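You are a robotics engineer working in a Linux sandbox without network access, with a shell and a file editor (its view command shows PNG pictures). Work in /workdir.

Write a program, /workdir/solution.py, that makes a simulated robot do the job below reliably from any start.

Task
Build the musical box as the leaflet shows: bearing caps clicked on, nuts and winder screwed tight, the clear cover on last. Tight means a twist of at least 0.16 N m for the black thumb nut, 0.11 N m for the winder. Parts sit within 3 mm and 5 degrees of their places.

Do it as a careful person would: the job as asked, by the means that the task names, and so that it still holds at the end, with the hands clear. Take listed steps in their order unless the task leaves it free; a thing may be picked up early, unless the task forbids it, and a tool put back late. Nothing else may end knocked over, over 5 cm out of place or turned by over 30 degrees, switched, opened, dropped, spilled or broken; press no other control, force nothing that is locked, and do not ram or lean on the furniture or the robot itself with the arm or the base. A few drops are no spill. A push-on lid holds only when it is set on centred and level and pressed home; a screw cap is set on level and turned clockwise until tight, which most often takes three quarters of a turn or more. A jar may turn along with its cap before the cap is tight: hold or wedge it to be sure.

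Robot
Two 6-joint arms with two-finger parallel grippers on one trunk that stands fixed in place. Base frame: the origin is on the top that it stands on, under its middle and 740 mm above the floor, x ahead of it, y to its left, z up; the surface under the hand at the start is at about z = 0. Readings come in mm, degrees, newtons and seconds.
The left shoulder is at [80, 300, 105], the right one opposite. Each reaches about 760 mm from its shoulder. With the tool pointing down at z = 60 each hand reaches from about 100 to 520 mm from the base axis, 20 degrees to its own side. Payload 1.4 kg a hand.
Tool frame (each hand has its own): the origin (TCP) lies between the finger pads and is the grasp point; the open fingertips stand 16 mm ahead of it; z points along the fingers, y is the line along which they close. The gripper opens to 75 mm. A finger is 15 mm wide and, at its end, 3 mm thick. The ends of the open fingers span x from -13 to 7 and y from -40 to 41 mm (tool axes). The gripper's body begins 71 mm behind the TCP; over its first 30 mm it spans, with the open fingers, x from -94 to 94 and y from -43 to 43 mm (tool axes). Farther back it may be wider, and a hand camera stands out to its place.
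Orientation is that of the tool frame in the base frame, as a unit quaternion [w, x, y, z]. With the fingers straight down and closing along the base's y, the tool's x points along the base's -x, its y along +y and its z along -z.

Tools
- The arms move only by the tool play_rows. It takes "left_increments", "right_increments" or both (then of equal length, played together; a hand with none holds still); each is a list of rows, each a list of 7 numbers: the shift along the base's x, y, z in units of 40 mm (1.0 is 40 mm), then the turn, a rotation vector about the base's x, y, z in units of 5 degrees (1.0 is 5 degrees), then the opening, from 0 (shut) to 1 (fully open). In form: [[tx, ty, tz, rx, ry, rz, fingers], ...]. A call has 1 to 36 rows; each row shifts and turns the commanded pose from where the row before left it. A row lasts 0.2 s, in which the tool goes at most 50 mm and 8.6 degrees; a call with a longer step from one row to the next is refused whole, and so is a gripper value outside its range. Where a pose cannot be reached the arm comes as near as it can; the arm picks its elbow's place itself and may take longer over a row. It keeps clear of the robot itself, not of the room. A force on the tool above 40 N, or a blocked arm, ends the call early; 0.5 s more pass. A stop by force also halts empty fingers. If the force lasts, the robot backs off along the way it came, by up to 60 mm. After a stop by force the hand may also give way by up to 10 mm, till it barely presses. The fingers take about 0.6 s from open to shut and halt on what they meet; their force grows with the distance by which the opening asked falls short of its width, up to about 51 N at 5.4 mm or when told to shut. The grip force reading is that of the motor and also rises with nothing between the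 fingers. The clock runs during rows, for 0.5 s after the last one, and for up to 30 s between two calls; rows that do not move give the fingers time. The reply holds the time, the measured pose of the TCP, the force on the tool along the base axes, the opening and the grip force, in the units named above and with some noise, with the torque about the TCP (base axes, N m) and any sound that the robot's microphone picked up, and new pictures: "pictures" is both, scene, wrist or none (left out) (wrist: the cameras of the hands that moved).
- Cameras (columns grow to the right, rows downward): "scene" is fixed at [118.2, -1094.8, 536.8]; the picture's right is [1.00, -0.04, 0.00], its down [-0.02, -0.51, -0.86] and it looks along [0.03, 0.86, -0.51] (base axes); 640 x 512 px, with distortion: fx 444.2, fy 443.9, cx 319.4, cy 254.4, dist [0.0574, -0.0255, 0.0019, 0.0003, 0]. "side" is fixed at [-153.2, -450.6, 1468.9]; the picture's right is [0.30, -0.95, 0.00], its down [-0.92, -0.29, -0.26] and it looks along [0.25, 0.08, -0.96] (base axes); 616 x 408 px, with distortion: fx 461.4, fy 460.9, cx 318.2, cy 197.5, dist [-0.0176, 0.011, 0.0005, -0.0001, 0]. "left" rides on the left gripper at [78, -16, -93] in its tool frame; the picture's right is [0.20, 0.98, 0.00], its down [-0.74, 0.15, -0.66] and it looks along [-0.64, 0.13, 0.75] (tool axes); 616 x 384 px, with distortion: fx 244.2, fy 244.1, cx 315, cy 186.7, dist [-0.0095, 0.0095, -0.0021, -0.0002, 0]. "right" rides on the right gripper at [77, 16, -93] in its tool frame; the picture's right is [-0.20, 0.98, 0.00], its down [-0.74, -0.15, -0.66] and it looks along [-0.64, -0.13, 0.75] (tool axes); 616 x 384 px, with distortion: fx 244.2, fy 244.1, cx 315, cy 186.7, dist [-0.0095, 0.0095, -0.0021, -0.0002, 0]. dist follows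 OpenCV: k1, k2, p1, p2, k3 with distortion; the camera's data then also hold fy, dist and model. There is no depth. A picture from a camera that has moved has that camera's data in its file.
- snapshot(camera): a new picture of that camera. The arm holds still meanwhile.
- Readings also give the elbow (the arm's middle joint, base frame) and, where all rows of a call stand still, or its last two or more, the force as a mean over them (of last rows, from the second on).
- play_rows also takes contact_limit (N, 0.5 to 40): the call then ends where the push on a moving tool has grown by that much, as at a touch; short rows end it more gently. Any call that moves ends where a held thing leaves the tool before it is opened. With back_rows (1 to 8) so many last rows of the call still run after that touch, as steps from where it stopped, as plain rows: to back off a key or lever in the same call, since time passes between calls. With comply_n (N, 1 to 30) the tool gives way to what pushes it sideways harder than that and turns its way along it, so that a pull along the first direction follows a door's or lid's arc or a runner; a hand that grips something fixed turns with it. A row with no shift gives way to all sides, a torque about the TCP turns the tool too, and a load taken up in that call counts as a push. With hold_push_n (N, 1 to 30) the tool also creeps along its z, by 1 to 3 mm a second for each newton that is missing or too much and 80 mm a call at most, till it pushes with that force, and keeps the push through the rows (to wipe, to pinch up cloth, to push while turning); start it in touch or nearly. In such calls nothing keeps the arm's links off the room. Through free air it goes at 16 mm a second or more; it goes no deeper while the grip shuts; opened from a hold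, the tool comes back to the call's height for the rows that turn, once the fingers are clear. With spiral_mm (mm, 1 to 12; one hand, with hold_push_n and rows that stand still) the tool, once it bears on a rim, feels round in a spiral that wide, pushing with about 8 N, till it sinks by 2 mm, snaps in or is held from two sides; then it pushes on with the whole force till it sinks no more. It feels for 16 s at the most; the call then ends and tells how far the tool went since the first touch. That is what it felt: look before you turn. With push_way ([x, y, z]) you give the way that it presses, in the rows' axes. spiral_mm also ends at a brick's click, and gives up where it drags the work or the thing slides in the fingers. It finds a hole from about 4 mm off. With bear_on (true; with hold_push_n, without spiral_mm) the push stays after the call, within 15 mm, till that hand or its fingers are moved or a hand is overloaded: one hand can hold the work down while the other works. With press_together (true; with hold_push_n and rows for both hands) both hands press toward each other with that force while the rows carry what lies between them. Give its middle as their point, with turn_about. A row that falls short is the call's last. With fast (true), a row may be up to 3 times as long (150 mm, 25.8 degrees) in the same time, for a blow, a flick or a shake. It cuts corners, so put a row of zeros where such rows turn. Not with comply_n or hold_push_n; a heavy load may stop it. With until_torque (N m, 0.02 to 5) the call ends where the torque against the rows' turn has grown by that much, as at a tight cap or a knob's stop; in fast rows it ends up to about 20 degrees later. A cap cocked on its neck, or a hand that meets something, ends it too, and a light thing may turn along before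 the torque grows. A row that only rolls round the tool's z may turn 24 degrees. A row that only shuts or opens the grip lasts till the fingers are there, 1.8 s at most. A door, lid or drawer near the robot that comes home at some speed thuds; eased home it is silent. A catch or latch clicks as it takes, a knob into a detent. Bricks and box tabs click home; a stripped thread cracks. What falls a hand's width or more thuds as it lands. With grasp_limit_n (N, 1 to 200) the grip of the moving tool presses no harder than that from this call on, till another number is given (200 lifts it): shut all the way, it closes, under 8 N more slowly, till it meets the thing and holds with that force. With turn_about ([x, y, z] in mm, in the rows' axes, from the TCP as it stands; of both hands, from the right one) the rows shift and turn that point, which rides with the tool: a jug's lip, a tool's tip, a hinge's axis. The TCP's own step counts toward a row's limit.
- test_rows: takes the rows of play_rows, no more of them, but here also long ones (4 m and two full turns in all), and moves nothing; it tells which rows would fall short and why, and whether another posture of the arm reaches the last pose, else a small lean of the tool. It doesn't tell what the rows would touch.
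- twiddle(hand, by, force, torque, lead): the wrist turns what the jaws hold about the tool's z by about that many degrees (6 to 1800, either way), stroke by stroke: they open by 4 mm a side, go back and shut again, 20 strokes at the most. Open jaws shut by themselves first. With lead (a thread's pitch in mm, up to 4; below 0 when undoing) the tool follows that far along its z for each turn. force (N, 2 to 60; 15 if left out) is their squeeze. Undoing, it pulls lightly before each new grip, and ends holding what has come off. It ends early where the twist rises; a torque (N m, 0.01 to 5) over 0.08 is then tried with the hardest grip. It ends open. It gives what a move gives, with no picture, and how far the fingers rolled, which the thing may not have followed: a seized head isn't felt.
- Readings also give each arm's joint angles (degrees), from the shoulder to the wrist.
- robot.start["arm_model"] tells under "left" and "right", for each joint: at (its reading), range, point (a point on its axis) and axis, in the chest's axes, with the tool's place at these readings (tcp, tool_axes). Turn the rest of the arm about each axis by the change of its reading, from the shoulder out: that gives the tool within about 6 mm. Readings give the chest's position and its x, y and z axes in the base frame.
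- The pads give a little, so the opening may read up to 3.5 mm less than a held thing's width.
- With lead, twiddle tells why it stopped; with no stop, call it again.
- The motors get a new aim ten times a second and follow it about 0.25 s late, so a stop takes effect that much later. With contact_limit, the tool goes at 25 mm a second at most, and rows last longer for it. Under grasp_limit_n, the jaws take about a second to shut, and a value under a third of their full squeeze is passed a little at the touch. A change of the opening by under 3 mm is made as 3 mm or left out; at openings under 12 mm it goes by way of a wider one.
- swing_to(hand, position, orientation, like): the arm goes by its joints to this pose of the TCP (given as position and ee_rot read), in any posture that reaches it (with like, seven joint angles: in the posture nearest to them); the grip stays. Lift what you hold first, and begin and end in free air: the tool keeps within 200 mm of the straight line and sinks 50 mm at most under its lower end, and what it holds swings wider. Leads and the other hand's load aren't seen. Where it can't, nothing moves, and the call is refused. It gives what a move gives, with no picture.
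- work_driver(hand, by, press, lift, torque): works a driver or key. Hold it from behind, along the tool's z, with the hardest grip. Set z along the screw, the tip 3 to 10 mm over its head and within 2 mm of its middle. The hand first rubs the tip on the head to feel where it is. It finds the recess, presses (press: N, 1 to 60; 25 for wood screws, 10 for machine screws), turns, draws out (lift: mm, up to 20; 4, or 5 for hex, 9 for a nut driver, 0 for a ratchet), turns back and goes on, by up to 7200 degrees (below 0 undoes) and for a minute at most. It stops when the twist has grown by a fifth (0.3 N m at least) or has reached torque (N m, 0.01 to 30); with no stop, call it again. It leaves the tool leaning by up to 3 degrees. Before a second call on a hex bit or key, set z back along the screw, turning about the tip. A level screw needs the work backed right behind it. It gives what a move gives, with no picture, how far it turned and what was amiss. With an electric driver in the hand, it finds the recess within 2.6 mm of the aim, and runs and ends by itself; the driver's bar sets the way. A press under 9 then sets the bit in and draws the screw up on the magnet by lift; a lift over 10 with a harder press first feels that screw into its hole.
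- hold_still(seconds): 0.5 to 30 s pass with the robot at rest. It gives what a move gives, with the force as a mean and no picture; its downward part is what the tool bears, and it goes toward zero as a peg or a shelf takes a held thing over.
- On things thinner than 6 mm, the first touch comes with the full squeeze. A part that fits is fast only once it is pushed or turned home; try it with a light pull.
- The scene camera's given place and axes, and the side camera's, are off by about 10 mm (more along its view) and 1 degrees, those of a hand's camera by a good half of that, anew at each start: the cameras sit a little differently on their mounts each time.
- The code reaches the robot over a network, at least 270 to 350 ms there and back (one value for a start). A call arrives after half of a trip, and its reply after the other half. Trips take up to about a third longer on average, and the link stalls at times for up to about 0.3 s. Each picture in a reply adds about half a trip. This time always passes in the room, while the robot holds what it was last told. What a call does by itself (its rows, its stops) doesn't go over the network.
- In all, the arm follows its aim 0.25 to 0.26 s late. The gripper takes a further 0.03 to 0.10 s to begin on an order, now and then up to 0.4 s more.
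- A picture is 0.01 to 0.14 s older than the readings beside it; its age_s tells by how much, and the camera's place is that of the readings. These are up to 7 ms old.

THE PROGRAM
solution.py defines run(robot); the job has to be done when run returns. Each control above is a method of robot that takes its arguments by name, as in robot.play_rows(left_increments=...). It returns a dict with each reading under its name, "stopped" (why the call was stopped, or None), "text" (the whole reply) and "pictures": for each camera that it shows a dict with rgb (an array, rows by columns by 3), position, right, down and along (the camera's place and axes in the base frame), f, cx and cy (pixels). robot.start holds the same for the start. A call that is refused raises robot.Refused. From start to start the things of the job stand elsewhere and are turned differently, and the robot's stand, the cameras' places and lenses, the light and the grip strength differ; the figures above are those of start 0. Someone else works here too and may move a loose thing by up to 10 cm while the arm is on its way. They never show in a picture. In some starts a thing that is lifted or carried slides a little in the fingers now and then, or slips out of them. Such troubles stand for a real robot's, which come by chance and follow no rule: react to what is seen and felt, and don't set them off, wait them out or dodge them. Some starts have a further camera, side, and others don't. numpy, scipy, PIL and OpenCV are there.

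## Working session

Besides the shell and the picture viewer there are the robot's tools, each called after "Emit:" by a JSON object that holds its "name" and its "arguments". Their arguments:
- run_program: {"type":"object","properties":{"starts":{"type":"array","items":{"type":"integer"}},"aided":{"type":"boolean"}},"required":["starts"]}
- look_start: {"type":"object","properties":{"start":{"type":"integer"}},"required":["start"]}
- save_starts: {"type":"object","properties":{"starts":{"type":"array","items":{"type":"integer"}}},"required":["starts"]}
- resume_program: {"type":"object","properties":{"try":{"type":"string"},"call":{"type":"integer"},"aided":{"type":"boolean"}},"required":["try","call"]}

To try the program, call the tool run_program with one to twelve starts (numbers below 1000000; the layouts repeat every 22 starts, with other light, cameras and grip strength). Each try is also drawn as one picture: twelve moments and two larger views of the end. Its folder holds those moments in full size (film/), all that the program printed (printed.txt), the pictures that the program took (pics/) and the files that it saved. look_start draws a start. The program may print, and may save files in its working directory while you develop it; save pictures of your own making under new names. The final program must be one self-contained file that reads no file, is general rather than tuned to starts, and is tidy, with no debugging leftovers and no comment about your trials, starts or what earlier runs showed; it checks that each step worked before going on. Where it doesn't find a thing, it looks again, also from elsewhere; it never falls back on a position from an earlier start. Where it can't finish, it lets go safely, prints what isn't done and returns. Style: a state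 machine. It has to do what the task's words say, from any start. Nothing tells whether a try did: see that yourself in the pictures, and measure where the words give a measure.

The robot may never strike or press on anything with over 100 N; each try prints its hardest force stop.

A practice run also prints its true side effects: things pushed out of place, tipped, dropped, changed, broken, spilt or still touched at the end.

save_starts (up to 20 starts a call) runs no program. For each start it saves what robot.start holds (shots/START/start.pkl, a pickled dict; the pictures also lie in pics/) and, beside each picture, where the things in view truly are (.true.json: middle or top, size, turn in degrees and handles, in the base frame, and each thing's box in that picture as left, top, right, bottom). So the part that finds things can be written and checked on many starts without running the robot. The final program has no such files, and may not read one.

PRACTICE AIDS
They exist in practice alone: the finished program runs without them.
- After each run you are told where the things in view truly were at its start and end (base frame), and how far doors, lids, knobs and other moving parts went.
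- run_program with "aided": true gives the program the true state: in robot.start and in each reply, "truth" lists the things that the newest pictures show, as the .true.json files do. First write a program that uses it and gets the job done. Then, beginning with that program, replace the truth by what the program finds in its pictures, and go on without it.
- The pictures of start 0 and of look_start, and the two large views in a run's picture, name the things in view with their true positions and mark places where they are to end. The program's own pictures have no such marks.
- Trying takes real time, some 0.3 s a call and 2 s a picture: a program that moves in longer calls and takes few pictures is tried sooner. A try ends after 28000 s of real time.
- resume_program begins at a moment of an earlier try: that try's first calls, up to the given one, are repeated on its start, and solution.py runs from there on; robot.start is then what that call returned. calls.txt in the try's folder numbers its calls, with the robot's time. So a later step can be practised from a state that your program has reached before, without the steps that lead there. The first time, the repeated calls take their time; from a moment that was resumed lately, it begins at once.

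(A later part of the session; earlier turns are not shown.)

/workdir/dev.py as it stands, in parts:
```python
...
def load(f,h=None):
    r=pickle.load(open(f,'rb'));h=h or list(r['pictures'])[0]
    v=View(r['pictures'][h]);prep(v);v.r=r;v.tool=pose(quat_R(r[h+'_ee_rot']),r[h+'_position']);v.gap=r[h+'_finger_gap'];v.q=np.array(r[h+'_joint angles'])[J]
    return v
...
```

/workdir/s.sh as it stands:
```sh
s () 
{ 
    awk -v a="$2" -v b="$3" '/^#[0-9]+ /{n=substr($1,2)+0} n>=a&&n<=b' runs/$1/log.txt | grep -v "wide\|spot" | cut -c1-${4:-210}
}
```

Emit:
{"name": "run_program", "arguments": {"starts": [100,101,102,103,104,105,111,119]}}

```text
start 100: the program ran to its end; ended at 1319 s after 739 calls; force stops 0; side effects: none; picture: runs/040_start100/film.png
truly, at the start (base frame, mm): pinned cylinder middle [216.0, -91.0, 20.0], turned -85.0 degrees; steel comb middle [421.0, -87.0, 17.0], turned -77.0 degrees; copper clamp bar middle [480.0, -73.0, 16.0], turned -77.0 degrees; spring barrel middle [108.0, -46.0, 11.0], turned 178.0 degrees; governor wheel middle [369.0, -187.0, 9.0], turned -28.0 degrees; air brake middle [96.0, -146.0, 12.0], turned -178.0 degrees; clear cover middle [442.0, 155.0, 50.0], turned -91.0 degrees; bearing cap middle [314.0, -105.0, 5.0], turned -178.0 degrees; bearing cap middle [320.0, -33.0, 5.0], turned 29.0 degrees; black thumb nut middle [349.0, -267.0, 7.0], turned 43.0 degrees; black thumb nut middle [416.0, -311.0, 7.0], turned -64.0 degrees; winder middle [161.0, -293.0, 6.0], turned -132.0 degrees; key block middle [412.0, 438.0, 29.0], turned -90.0 degrees; key block middle [255.0, 438.0, 29.0], turned -90.0 degrees; musical box base middle [275.0, 140.0, 37.0], turned -90.0 degrees; comb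 rest middle [440.0, -83.0, 7.0], turned -77.0 degrees
truly, at the end (base frame, mm): pinned cylinder middle [298.0, 137.0, 58.0], turned -90.0 degrees; steel comb middle [254.0, 136.0, 56.0], turned -90.0 degrees; copper clamp bar middle [239.0, 136.0, 61.0], turned 90.0 degrees; spring barrel middle [251.0, 231.0, 45.0], turned -66.0 degrees; governor wheel middle [297.0, 49.0, 43.0], turned 1.0 degrees; air brake middle [253.0, 49.0, 49.0], turned -91.0 degrees; clear cover middle [276.0, 140.0, 74.0], turned -90.0 degrees; bearing cap middle [298.0, 202.0, 64.0], turned 90.0 degrees; bearing cap middle [297.0, 73.0, 64.0], turned -90.0 degrees; black thumb nut middle [239.0, 104.0, 69.0], turned -69.0 degrees; black thumb nut middle [240.0, 168.0, 69.0], turned 87.0 degrees; winder middle [252.0, 231.0, 71.0], turned 115.0 degrees; key block middle [255.0, 438.0, 29.0], turned -90.0 degrees; black piano key middle [190.0, 585.0, 15.0], turned -180.0 degrees; black piano key middle [232.0, 585.0, 15.0], turned -180.0 degrees; black piano key middle [274.0, 585.0, 15.0], turned -180.0 degrees
Setback with the nut: it is not where it was.
The musical box is built.

start 101: the program ran to its end; ended at 1667 s after 1284 calls; force stops 0; side effects: none; picture: runs/040_start101/film.png
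truly, at the start (base frame, mm): pinned cylinder middle [89.0, -110.0, 15.0], turned 24.0 degrees; steel comb middle [325.0, -100.0, 17.0], turned -90.0 degrees; copper clamp bar middle [386.0, -100.0, 16.0], turned -90.0 degrees; spring barrel middle [339.0, -221.0, 11.0], turned 82.0 degrees; governor wheel middle [95.0, 62.0, 9.0], turned -27.0 degrees; air brake middle [438.0, -109.0, 12.0], turned -40.0 degrees; clear cover middle [398.0, 140.0, 50.0], turned -90.0 degrees; bearing cap middle [263.0, -174.0, 5.0], turned -18.0 degrees; bearing cap middle [412.0, -19.0, 5.0], turned 10.0 degrees; black thumb nut middle [137.0, -233.0, 7.0], turned -54.0 degrees; black thumb nut middle [282.0, -277.0, 7.0], turned -20.0 degrees; winder middle [249.0, -103.0, 6.0], turned -54.0 degrees; key block middle [362.0, 438.0, 29.0], turned -90.0 degrees; comb rest middle [345.0, -100.0, 7.0], turned -90.0 degrees; musical box base middle [225.0, 140.0, 37.0], turned -90.0 degrees; key block middle [205.0, 438.0, 29.0], turned -90.0 degrees
truly, at the end (base frame, mm): pinned cylinder middle [247.0, 137.0, 58.0], turned -90.0 degrees; steel comb middle [204.0, 136.0, 56.0], turned -90.0 degrees; copper clamp bar middle [188.0, 137.0, 61.0], turned -90.0 degrees; spring barrel middle [200.0, 231.0, 45.0], turned -141.0 degrees; governor wheel middle [246.0, 49.0, 43.0], turned -73.0 degrees; air brake middle [203.0, 49.0, 49.0], turned -90.0 degrees; clear cover middle [225.0, 140.0, 74.0], turned -90.0 degrees; bearing cap middle [247.0, 73.0, 64.0], turned -90.0 degrees; bearing cap middle [247.0, 202.0, 64.0], turned 91.0 degrees; black thumb nut middle [189.0, 168.0, 69.0], turned 19.0 degrees; black thumb nut middle [189.0, 104.0, 69.0], turned 59.0 degrees; winder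 middle [201.0, 231.0, 71.0], turned -100.0 degrees; black piano key middle [182.0, 585.0, 15.0], turned -180.0 degrees; black piano key middle [140.0, 585.0, 15.0], turned -180.0 degrees; black piano key middle [224.0, 585.0, 15.0], turned -180.0 degrees; black piano key middle [266.0, 585.0, 15.0], turned -180.0 degrees
Setback with the bar: it slipped out of the fingers.
Setback with the bar: it slipped out of the fingers.
Setback with the nut: it slipped out of the fingers.
The musical box is built.

start 102: the program ran to its end; ended at 1611 s after 1230 calls; force stops 0; side effects: none; picture: runs/040_start102/film.png
truly, at the start (base frame, mm): pinned cylinder middle [91.0, -474.0, 15.0], turned -107.0 degrees; steel comb middle [374.0, -316.0, 17.0], turned -97.0 degrees; copper clamp bar middle [435.0, -323.0, 16.0], turned -97.0 degrees; spring barrel middle [300.0, -241.0, 11.0], turned -2.0 degrees; governor wheel middle [426.0, -426.0, 9.0], turned -72.0 degrees; air brake middle [340.0, -458.0, 12.0], turned -27.0 degrees; clear cover middle [437.0, -89.0, 50.0], turned -90.0 degrees; bearing cap middle [485.0, -243.0, 5.0], turned 57.0 degrees; bearing cap middle [273.0, -508.0, 5.0], turned 24.0 degrees; black thumb nut middle [482.0, -297.0, 7.0], turned -128.0 degrees; black thumb nut middle [148.0, -215.0, 7.0], turned 19.0 degrees; winder middle [179.0, -450.0, 6.0], turned 27.0 degrees; key block middle [412.0, 238.0, 29.0], turned -90.0 degrees; comb rest middle [394.0, -318.0, 7.0], turned -97.0 degrees; black piano key middle [358.0, 385.0, 15.0], turned -180.0 degrees; black piano key middle [316.0, 385.0, 15.0], turned -180.0 degrees
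truly, at the end (base frame, mm): pinned cylinder middle [296.0, -63.0, 58.0], turned -90.0 degrees; steel comb middle [252.0, -65.0, 56.0], turned -90.0 degrees; copper clamp bar middle [237.0, -64.0, 61.0], turned 90.0 degrees; spring barrel middle [250.0, 31.0, 45.0], turned -132.0 degrees; governor wheel middle [295.0, -151.0, 43.0], turned -161.0 degrees; air brake middle [251.0, -152.0, 49.0], turned 90.0 degrees; clear cover middle [275.0, -59.0, 74.0], turned -91.0 degrees; bearing cap middle [296.0, -127.0, 64.0], turned -90.0 degrees; bearing cap middle [296.0, 2.0, 64.0], turned 90.0 degrees; black thumb nut middle [238.0, -32.0, 69.0], turned 34.0 degrees; black thumb nut middle [238.0, -96.0, 69.0], turned 23.0 degrees; winder middle [250.0, 31.0, 71.0], turned -35.0 degrees; black piano key middle [190.0, 385.0, 15.0], turned -180.0 degrees; black piano key middle [232.0, 385.0, 15.0], turned -180.0 degrees; black piano key middle [274.0, 385.0, 15.0], turned -180.0 degrees; black piano key middle [316.0, 385.0, 15.0], turned -180.0 degrees
Setback with the cap: the arm fell short.
Setback with the nut: it slipped out of the fingers.
The musical box is built.

start 103: the program ran to its end; ended at 1490 s after 923 calls; force stops 0; side effects: none; picture: runs/040_start103/film.png
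truly, at the start (base frame, mm): pinned cylinder middle [31.0, -103.0, 15.0], turned 16.0 degrees; steel comb middle [373.0, -101.0, 17.0], turned -93.0 degrees; copper clamp bar middle [434.0, -105.0, 16.0], turned -93.0 degrees; spring barrel middle [425.0, -241.0, 11.0], turned 5.0 degrees; governor wheel middle [283.0, -257.0, 9.0], turned 151.0 degrees; air brake middle [286.0, -62.0, 12.0], turned 150.0 degrees; clear cover middle [443.0, 127.0, 50.0], turned -89.0 degrees; bearing cap middle [475.0, -168.0, 5.0], turned -179.0 degrees; bearing cap middle [71.0, -171.0, 5.0], turned 177.0 degrees; black thumb nut middle [179.0, -191.0, 7.0], turned 122.0 degrees; black thumb nut middle [398.0, -303.0, 7.0], turned -132.0 degrees; winder middle [310.0, -198.0, 6.0], turned -43.0 degrees; key block middle [412.0, 438.0, 29.0], turned -90.0 degrees; key block middle [255.0, 438.0, 29.0], turned -90.0 degrees; musical box base middle [275.0, 140.0, 37.0], turned -90.0 degrees; comb rest middle [393.0, -102.0, 7.0], turned -93.0 degrees
truly, at the end (base frame, mm): pinned cylinder middle [297.0, 136.0, 58.0], turned -90.0 degrees; steel comb middle [253.0, 135.0, 56.0], turned -90.0 degrees; copper clamp bar middle [238.0, 134.0, 61.0], turned -90.0 degrees; spring barrel middle [251.0, 230.0, 45.0], turned -96.0 degrees; governor wheel middle [297.0, 48.0, 43.0], turned 164.0 degrees; air brake middle [252.0, 48.0, 49.0], turned 90.0 degrees; clear cover middle [276.0, 139.0, 74.0], turned -90.0 degrees; bearing cap middle [297.0, 73.0, 64.0], turned -90.0 degrees; bearing cap middle [296.0, 202.0, 64.0], turned -91.0 degrees; black thumb nut middle [238.0, 167.0, 69.0], turned 86.0 degrees; black thumb nut middle [239.0, 103.0, 69.0], turned -56.0 degrees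; winder middle [250.0, 230.0, 71.0], turned -75.0 degrees; key block middle [255.0, 438.0, 29.0], turned -90.0 degrees; black piano key middle [190.0, 585.0, 15.0], turned -180.0 degrees; black piano key middle [232.0, 585.0, 15.0], turned -180.0 degrees; black piano key middle [274.0, 585.0, 15.0], turned -180.0 degrees
Setback with the cylinder: the arm was stopped on its way.
Setback with the nut: the fingers met something on their way down.
The musical box is built.

start 104: the program ran to its end; ended at 1363 s after 791 calls; force stops 0; side effects: none; picture: runs/040_start104/film.png
truly, at the start (base frame, mm): pinned cylinder middle [118.0, -32.0, 20.0], turned -77.0 degrees; steel comb middle [383.0, -122.0, 17.0], turned -91.0 degrees; copper clamp bar middle [443.0, -124.0, 16.0], turned -91.0 degrees; spring barrel middle [215.0, -160.0, 11.0], turned -122.0 degrees; governor wheel middle [242.0, -41.0, 9.0], turned 117.0 degrees; air brake middle [328.0, -285.0, 12.0], turned -26.0 degrees; clear cover middle [448.0, 140.0, 50.0], turned -90.0 degrees; bearing cap middle [419.0, -262.0, 5.0], turned 175.0 degrees; bearing cap middle [432.0, -13.0, 5.0], turned 4.0 degrees; black thumb nut middle [290.0, -188.0, 7.0], turned -150.0 degrees; black thumb nut middle [200.0, -242.0, 7.0], turned -83.0 degrees; winder middle [50.0, -156.0, 6.0], turned 122.0 degrees; key block middle [412.0, 438.0, 29.0], turned -90.0 degrees; comb rest middle [402.0, -123.0, 7.0], turned -91.0 degrees; key block middle [255.0, 438.0, 29.0], turned -90.0 degrees; musical box base middle [275.0, 140.0, 37.0], turned -90.0 degrees
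truly, at the end (base frame, mm): pinned cylinder middle [297.0, 136.0, 58.0], turned -90.0 degrees; steel comb middle [253.0, 136.0, 56.0], turned -90.0 degrees; copper clamp bar middle [238.0, 136.0, 61.0], turned -90.0 degrees; spring barrel middle [250.0, 229.0, 45.0], turned 155.0 degrees; governor wheel middle [297.0, 49.0, 43.0], turned -12.0 degrees; air brake middle [253.0, 48.0, 49.0], turned 89.0 degrees; clear cover middle [274.0, 141.0, 74.0], turned -90.0 degrees; bearing cap middle [297.0, 73.0, 64.0], turned -91.0 degrees; bearing cap middle [297.0, 202.0, 64.0], turned 90.0 degrees; black thumb nut middle [239.0, 103.0, 69.0], turned 89.0 degrees; black thumb nut middle [239.0, 167.0, 69.0], turned 163.0 degrees; winder middle [251.0, 230.0, 71.0], turned -131.0 degrees; key block middle [255.0, 438.0, 29.0], turned -90.0 degrees; black piano key middle [190.0, 585.0, 15.0], turned -180.0 degrees; black piano key middle [232.0, 585.0, 15.0], turned -180.0 degrees; black piano key middle [274.0, 585.0, 15.0], turned -180.0 degrees
The musical box is built.

start 105: the program ran to its end; ended at 1361 s after 725 calls; force stops 0; side effects: none; picture: runs/040_start105/film.png
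truly, at the start (base frame, mm): pinned cylinder middle [187.0, -177.0, 15.0], turned -4.0 degrees; steel comb middle [324.0, -141.0, 17.0], turned -119.0 degrees; copper clamp bar middle [377.0, -171.0, 16.0], turned -119.0 degrees; spring barrel middle [305.0, -259.0, 11.0], turned -5.0 degrees; governor wheel middle [182.0, -277.0, 9.0], turned 170.0 degrees; air brake middle [337.0, -313.0, 12.0], turned 166.0 degrees; clear cover middle [443.0, 147.0, 50.0], turned -89.0 degrees; bearing cap middle [140.0, -27.0, 5.0], turned 72.0 degrees; bearing cap middle [460.0, -129.0, 5.0], turned -136.0 degrees; black thumb nut middle [249.0, -286.0, 7.0], turned -61.0 degrees; black thumb nut middle [327.0, -49.0, 7.0], turned 132.0 degrees; winder middle [484.0, -40.0, 6.0], turned -165.0 degrees; key block middle [412.0, 438.0, 29.0], turned -90.0 degrees; comb rest middle [342.0, -151.0, 7.0], turned -119.0 degrees; key block middle [255.0, 438.0, 29.0], turned -90.0 degrees; musical box base middle [275.0, 140.0, 37.0], turned -90.0 degrees
truly, at the end (base frame, mm): pinned cylinder middle [297.0, 138.0, 58.0], turned -90.0 degrees; steel comb middle [254.0, 135.0, 56.0], turned -90.0 degrees; copper clamp bar middle [239.0, 135.0, 61.0], turned -90.0 degrees; spring barrel middle [250.0, 231.0, 45.0], turned -8.0 degrees; governor wheel middle [297.0, 49.0, 43.0], turned 47.0 degrees; air brake middle [253.0, 48.0, 49.0], turned -90.0 degrees; clear cover middle [276.0, 140.0, 74.0], turned -90.0 degrees; bearing cap middle [296.0, 202.0, 64.0], turned -89.0 degrees; bearing cap middle [297.0, 73.0, 64.0], turned 89.0 degrees; black thumb nut middle [239.0, 103.0, 69.0], turned -23.0 degrees; black thumb nut middle [239.0, 167.0, 69.0], turned 135.0 degrees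; winder middle [250.0, 230.0, 71.0], turned 84.0 degrees; black piano key middle [190.0, 585.0, 15.0], turned -180.0 degrees; key block middle [255.0, 438.0, 29.0], turned -90.0 degrees; black piano key middle [232.0, 585.0, 15.0], turned -180.0 degrees; black piano key middle [274.0, 585.0, 15.0], turned -180.0 degrees
Setback with the winder: the fingers did not close on it.
The musical box is built.

start 111: the program ran to its end; ended at 1543 s after 935 calls; force stops 0; side effects: none; picture: runs/040_start111/film.png
truly, at the start (base frame, mm): pinned cylinder middle [106.0, -73.0, 20.0], turned -73.0 degrees; steel comb middle [293.0, -117.0, 17.0], turned -95.0 degrees; copper clamp bar middle [353.0, -122.0, 16.0], turned -95.0 degrees; spring barrel middle [132.0, -248.0, 11.0], turned -88.0 degrees; governor wheel middle [429.0, -227.0, 9.0], turned -57.0 degrees; air brake middle [452.0, -37.0, 12.0], turned 20.0 degrees; clear cover middle [448.0, 140.0, 50.0], turned -90.0 degrees; bearing cap middle [329.0, -250.0, 5.0], turned 62.0 degrees; bearing cap middle [308.0, -30.0, 5.0], turned -81.0 degrees; black thumb nut middle [307.0, -203.0, 7.0], turned -46.0 degrees; black thumb nut middle [25.0, -142.0, 7.0], turned 6.0 degrees; winder middle [226.0, -223.0, 6.0], turned -151.0 degrees; key block middle [412.0, 438.0, 29.0], turned -90.0 degrees; key block middle [255.0, 438.0, 29.0], turned -90.0 degrees; musical box base middle [275.0, 140.0, 37.0], turned -90.0 degrees; comb rest middle [313.0, -118.0, 7.0], turned -95.0 degrees
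truly, at the end (base frame, mm): pinned cylinder middle [296.0, 142.0, 58.0], turned -90.0 degrees; steel comb middle [253.0, 142.0, 56.0], turned -90.0 degrees; copper clamp bar middle [238.0, 141.0, 61.0], turned 90.0 degrees; spring barrel middle [251.0, 236.0, 45.0], turned 26.0 degrees; governor wheel middle [295.0, 54.0, 43.0], turned -30.0 degrees; air brake middle [252.0, 54.0, 49.0], turned 89.0 degrees; clear cover middle [275.0, 146.0, 74.0], turned -90.0 degrees; bearing cap middle [296.0, 79.0, 64.0], turned -91.0 degrees; bearing cap middle [297.0, 208.0, 64.0], turned -89.0 degrees; black thumb nut middle [238.0, 173.0, 69.0], turned -107.0 degrees; black thumb nut middle [238.0, 109.0, 69.0], turned -55.0 degrees; winder middle [251.0, 236.0, 71.0], turned -86.0 degrees; key block middle [255.0, 438.0, 29.0], turned -90.0 degrees; black piano key middle [190.0, 585.0, 15.0], turned -180.0 degrees; black piano key middle [232.0, 585.0, 15.0], turned -180.0 degrees; black piano key middle [274.0, 585.0, 15.0], turned -180.0 degrees
Setback with the barrel: it does not go in.
The musical box is built.

start 119: the program ran to its end; ended at 1673 s after 1398 calls; force stops 0; side effects: none; picture: runs/040_start119/film.png
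truly, at the start (base frame, mm): pinned cylinder middle [243.0, -31.0, 16.0], turned 3.0 degrees; steel comb middle [364.0, -110.0, 17.0], turned -87.0 degrees; copper clamp bar middle [425.0, -107.0, 16.0], turned -87.0 degrees; spring barrel middle [248.0, -221.0, 11.0], turned 67.0 degrees; governor wheel middle [7.0, -177.0, 9.0], turned 134.0 degrees; air brake middle [324.0, -272.0, 12.0], turned -44.0 degrees; clear cover middle [448.0, 140.0, 50.0], turned -90.0 degrees; bearing cap middle [472.0, -172.0, 5.0], turned -40.0 degrees; bearing cap middle [147.0, 26.0, 5.0], turned -161.0 degrees; black thumb nut middle [385.0, -270.0, 7.0], turned 46.0 degrees; black thumb nut middle [91.0, -6.0, 7.0], turned 103.0 degrees; winder middle [341.0, -215.0, 6.0], turned 121.0 degrees; key block middle [412.0, 438.0, 29.0], turned -90.0 degrees; key block middle [255.0, 438.0, 29.0], turned -90.0 degrees; comb rest middle [384.0, -109.0, 7.0], turned -87.0 degrees; musical box base middle [275.0, 140.0, 37.0], turned -90.0 degrees
truly, at the end (base frame, mm): pinned cylinder middle [297.0, 136.0, 58.0], turned -90.0 degrees; steel comb middle [253.0, 135.0, 56.0], turned -90.0 degrees; copper clamp bar middle [238.0, 134.0, 61.0], turned -90.0 degrees; spring barrel middle [250.0, 230.0, 45.0], turned 51.0 degrees; governor wheel middle [297.0, 48.0, 43.0], turned 170.0 degrees; air brake middle [253.0, 48.0, 49.0], turned 89.0 degrees; clear cover middle [276.0, 140.0, 74.0], turned -90.0 degrees; bearing cap middle [297.0, 73.0, 64.0], turned 89.0 degrees; bearing cap middle [297.0, 202.0, 64.0], turned -89.0 degrees; black thumb nut middle [239.0, 103.0, 69.0], turned 97.0 degrees; black thumb nut middle [239.0, 167.0, 69.0], turned 105.0 degrees; winder middle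 [251.0, 230.0, 71.0], turned 51.0 degrees; key block middle [255.0, 438.0, 29.0], turned -90.0 degrees; black piano key middle [190.0, 585.0, 15.0], turned -180.0 degrees; black piano key middle [232.0, 585.0, 15.0], turned -180.0 degrees; black piano key middle [274.0, 585.0, 15.0], turned -180.0 degrees
Setback with the wheel: no hand can pick it up.
Setback with the wheel: no hand can pick it up.
The musical box is built.
```

```bash
cd /workdir && ls runs/040_start111 runs/040_start111/film && ls runs/040_start111/pics | wc -l && head -c 1200 runs/040_start111/calls.txt && grep -n -i "torque" runs/040_start111/calls.txt | head -5 | cut -c1-300; ls runs/040_start111/*.json 2>/dev/null; df -h /workdir | tail -1
```

```text
runs/040_start111:
calls.txt
film
film.png
pics
printed.txt
solution.py

runs/040_start111/film:
00_0s.png
01_37s.png
02_115s.png
03_169s.png
04_245s.png
05_378s.png
06_528s.png
07_823s.png
08_962s.png
09_1126s.png
10_1390s.png
11_1543s.png
346
1 0.6 s test_rows
2 2.8 s play_rows
3 3.2 s test_rows
4 5.7 s play_rows
5 6.3 s test_rows
6 8.3 s play_rows
7 8.9 s test_rows
8 13.4 s play_rows
9 13.8 s test_rows
10 16.3 s play_rows
11 17.0 s test_rows
12 19.5 s play_rows
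13 20.1 s test_rows
14 22.5 s play_rows
15 23.1 s test_rows
16 25.6 s play_rows
17 26.2 s test_rows
18 28.8 s play_rows
19 29.4 s test_rows
20 29.8 s test_rows
21 32.0 s play_rows
22 32.6 s test_rows
23 34.5 s play_rows
24 35.2 s test_rows
25 37.4 s play_rows
26 38.0 s test_rows
27 40.2 s play_rows
28 69.0 s test_rows
29 73.9 s play_rows
30 74.6 s test_rows
31 76.3 s play_rows
32 77.0 s test_rows
33 79.6 s play_rows
34 80.3 s test_rows
35 82.0 s play_rows
36 82.8 s test_rows
37 87.7 s play_rows
38 88.2 s test_rows
39 93.2 s play_rows
40 94.0 s test_rows
41 96.2 s play_rows
42 96.9 s test_rows
43 99.5 s play_rows
44 100.2 s test_rows
45 102.0 s play_rows
46 102.7 s test_rows
47 105.8 s play_rows
48 106.2 s test_rows
49 106.6 s test_rows
50 106.9 s test_rows
51 107.3 s test_rows
52 107.7 s test_rows
53 108.0 s test_rows
54 108.4 s test_rows
55 108.8 s test_rows
56 109.3 s test_rows
57 109.8 s test_rows
58 110.6 s test_rows
59 115.5 s play_rows
60 117.2 s play_rows/dev/vda        252G  6.8G   75G   9% /
```

View /workdir/runs/040_start111/film.png

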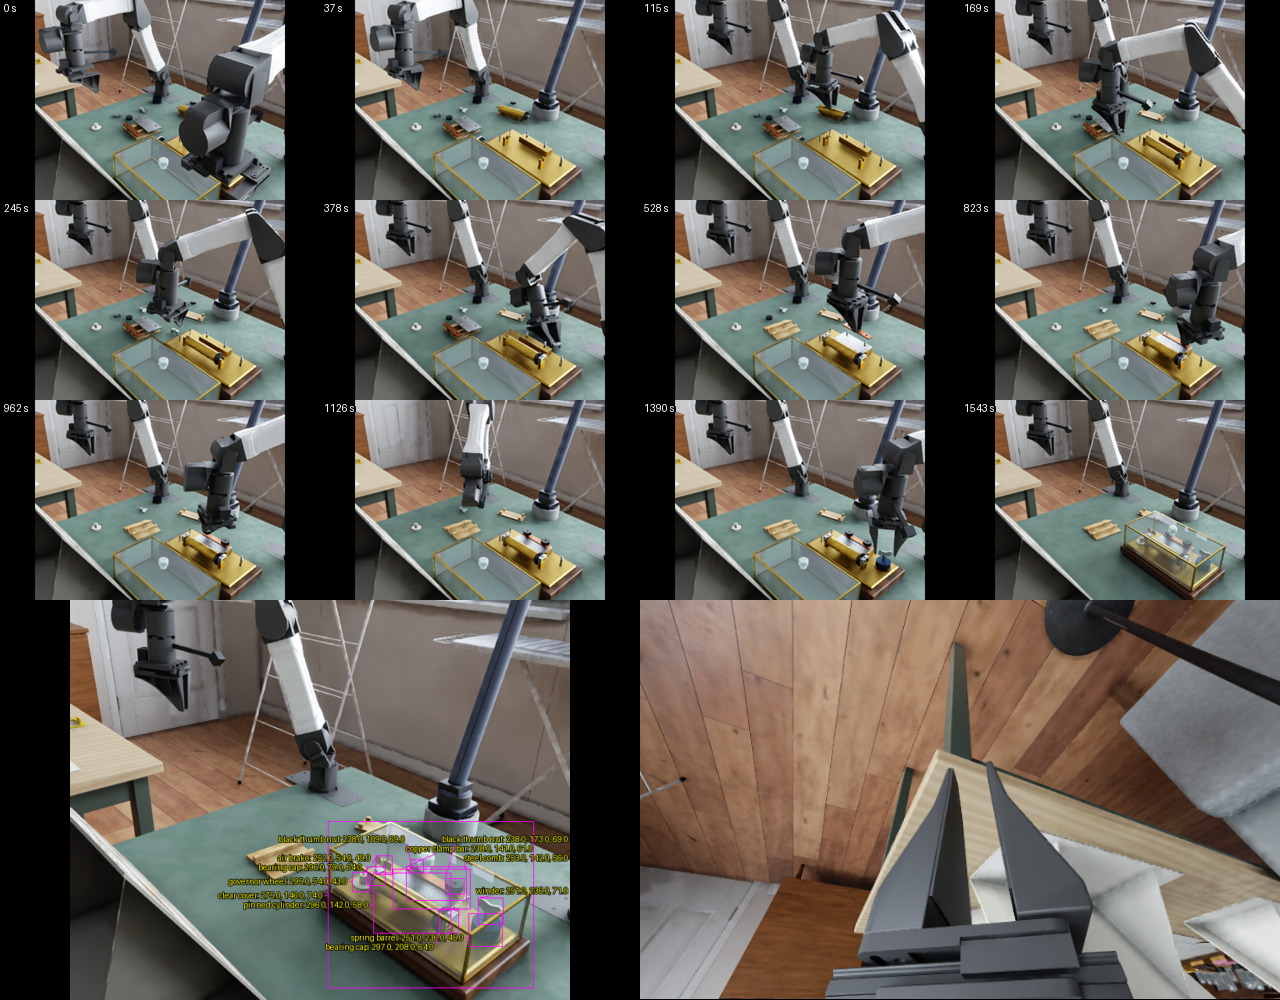

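```bash
cd /workdir && f=$(ls -d runs/036_start*/ | head -1); grep -n "until" $f/log.txt | grep STOP | cut -c1-420 | head -12; grep -n "heard" $f/log.txt | cut -c1-60,150-420 | head; python - <<'E'
import pickle,glob
for p in sorted(glob.glob(sorted(glob.glob('/workdir/runs/036_start*'))[0]+'/rec/0*.pkl')):
    n,k,r=pickle.load(open(p,'rb'))
    if 'until_torque' in k and r['stopped']: print(p[-8:],k['until_torque'],'|',r['stopped'])
E
```

```text
grep: runs/036_start54//log.txt: No such file or directory
grep: runs/036_start54//log.txt: No such file or directory
```

```bash
cd /workdir && ls runs/036_start54 | head; cat cl.sh; ls runs | tail -30 | tr '\n' ' '; find runs/038_start53 -maxdepth 1 | head
```

```text
fit
marks
rec
# cl RUN FROM TO WIDTH : compact log
. ./s.sh; s $1 $2 $3 600 | grep -v "meas\|^ *0\.[0-9]* \(True\|False\)\|      off" | awk '/ test /{c++; k++; last=$0; next} !/ test /{if(k){sub(/^.*fall short: /,"",last); print "   ... "k" failed tests, last: " last}; c=0;k=0} {print}' | grep -v "^== \(LOCATE\|PLAN\|RECOVER\|GRASP\)" | sed 's/ M \[[^]]*\]//; s/pictu=wrist//; s/  */ /g; s/ hand out of reach, approached as far as the arm can//' | cut -c1-${4:-240}
036_start54 036_start55 036_start57 036_start59 036_start60 036_start75 036_start84 036_start87 037_start53 037_start59 037_start75 038_start44 038_start49 038_start53 038_start54 038_start59 038_start60 038_start67 038_start75 039_start53 039_start59 039_start60 040_start100 040_start101 040_start102 040_start103 040_start104 040_start105 040_start111 040_start119 runs/038_start53
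runs/038_start53/log.txt
runs/038_start53/film
runs/038_start53/calls.txt
runs/038_start53/solution.py
runs/038_start53/marks
runs/038_start53/fit
runs/038_start53/printed.txt
runs/038_start53/rec
runs/038_start53/pics
```

```bash
cd /workdir && python - <<'E'
import pickle,glob
for d in ('036_start54','036_start87'):
  for p in sorted(glob.glob('/workdir/runs/'+d+'/rec/0*.pkl')):
    n,k,r=pickle.load(open(p,'rb'))
    h='left' if 'left_increments' in k else 'right'
    if 'until_torque' in k and r['stopped']: print(d,p[-8:],k['until_torque'],r[h+'_torque'],'|',r['stopped'])
E
```

```text
(no output)
```

```bash
cd /workdir && ls runs/036_start54/rec | wc -l; ls runs/036_start54/rec | head -3; ls runs/*/log.txt | tail -30 | tr '\n' ' '; grep -h "until" runs/*/log.txt | grep STOP | cut -c1-420 | tail -8
```

```text
0
runs/024_start34/log.txt runs/025_start32/log.txt runs/026_start34/log.txt runs/027_start34/log.txt runs/028_start33/log.txt runs/028_start35/log.txt runs/028_start37/log.txt runs/028_start38/log.txt runs/030_start39/log.txt runs/030_start40/log.txt runs/030_start41/log.txt runs/030_start42/log.txt runs/030_start43/log.txt runs/031_start43/log.txt runs/032_start43/log.txt runs/033_start40/log.txt runs/037_start53/log.txt runs/037_start59/log.txt runs/037_start75/log.txt runs/038_start44/log.txt runs/038_start49/log.txt runs/038_start53/log.txt runs/038_start54/log.txt runs/038_start59/log.txt runs/038_start60/log.txt runs/038_start67/log.txt runs/038_start75/log.txt runs/039_start53/log.txt runs/039_start59/log.txt runs/039_start60/log.txt #529 t487 l n35 [ -2.9  -2.5   1.1   3.1  -0.3 -79.9] until=0.17 -> p [247.9, 222.2, 85.3] F [-1.5, 0.8, -0.1] M [-0.02, -0.06, -0.12] gap 30.9 50.1 STOP row 6 (left hand): the torque grew by the amount asked; the commanded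 pose is n 
#532 t492 l n35 [ -2.8  -1.9   1.4   3.1  -0.4 -79.9] until=0.17 -> p [248.3, 222.4, 85.1] F [0.0, 0.5, 0.0] M [-0.02, 0.01, -0.11] gap 30.9 49.7 STOP row 3 (left hand): the torque grew by the amount asked; the commanded pose is n 
#168 t401 l n32 [  -2.5   -5.6   -1.4    3.1   -8.2 -224.6] until=0.08 -> p [238.0, 156.0, 83.3] F [-1.3, -0.1, 0.3] M [0.18, -0.25, -0.06] gap 20.5 59.9 STOP row 19 (left hand): the torque grew by the amount asked; the commanded pose is  
#171 t411 l n35 [  1.2  -1.2  -2.6   1.7  -2.5 -79.9] until=0.24 -> p [237.0, 160.6, 85.0] F [1.9, 0.2, 1.6] M [-0.01, 0.26, -0.02] gap 20.5 60.1 STOP row 10 (left hand): the torque grew by the amount asked; the commanded pose is  
#174 t415 l n35 [  0.7  -2.2  -2.2   1.5  -2.5 -79.9] until=0.24 -> p [237.9, 161.6, 84.8] F [1.0, 0.4, 1.6] M [-0.24, -0.1, -0.03] gap 20.5 60.1 STOP row 3 (left hand): the torque grew by the amount asked; the commanded pose is n 
#221 t618 l n33 [  -3.    -4.7   -1.5    1.8   -9.8 -224.9] until=0.08 -> p [235.5, 92.3, 84.3] F [0.6, 0.6, 0.4] M [0.12, 0.39, -0.04] gap 20.8 60.5 STOP row 22 (left hand): the torque grew by the amount asked; the commanded pose is  
#224 t626 l n35 [  0.5  -2.   -2.4   1.   -3.2 -79.9] until=0.24 -> p [235.9, 93.7, 84.9] F [0.9, 0.5, -0.4] M [-0.05, 0.06, -0.01] gap 20.5 60.8 STOP row 8 (left hand): the torque grew by the amount asked; the commanded pose is n 
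#227 t631 l n35 [ -0.1  -2.5  -2.1   0.9  -3.2 -79.9] until=0.24 -> p [236.1, 94.5, 85.8] F [0.3, -0.6, 1.6] M [0.11, -0.24, 0.01] gap 20.5 60.2 STOP row 3 (left hand): the torque grew by the amount asked; the commanded pose is n 
```

```bash
cd /workdir && cat > ends.py <<'E'
import sys,glob,cv2,numpy as np
ims=[]
for d in sorted(glob.glob('runs/%s_start*'%sys.argv[1])):
    f=sorted(glob.glob(d+'/film/*.png'))[-1]; im=cv2.imread(f); im=cv2.resize(im,(400,320),interpolation=cv2.INTER_AREA)
    cv2.putText(im,d.split('_')[-1],(4,16),0,.6,(0,255,255),2); ims.append(im)
while len(ims)%4: ims.append(0*ims[0])
cv2.imwrite('v/a.png',np.vstack([np.hstack(ims[i:i+4]) for i in range(0,len(ims),4)]))
E
python ends.py 040; cat runs/040_start100/printed.txt | head -5 | cut -c1-200
```

```text
Setback with the nut: it is not where it was.
The musical box is built.
```

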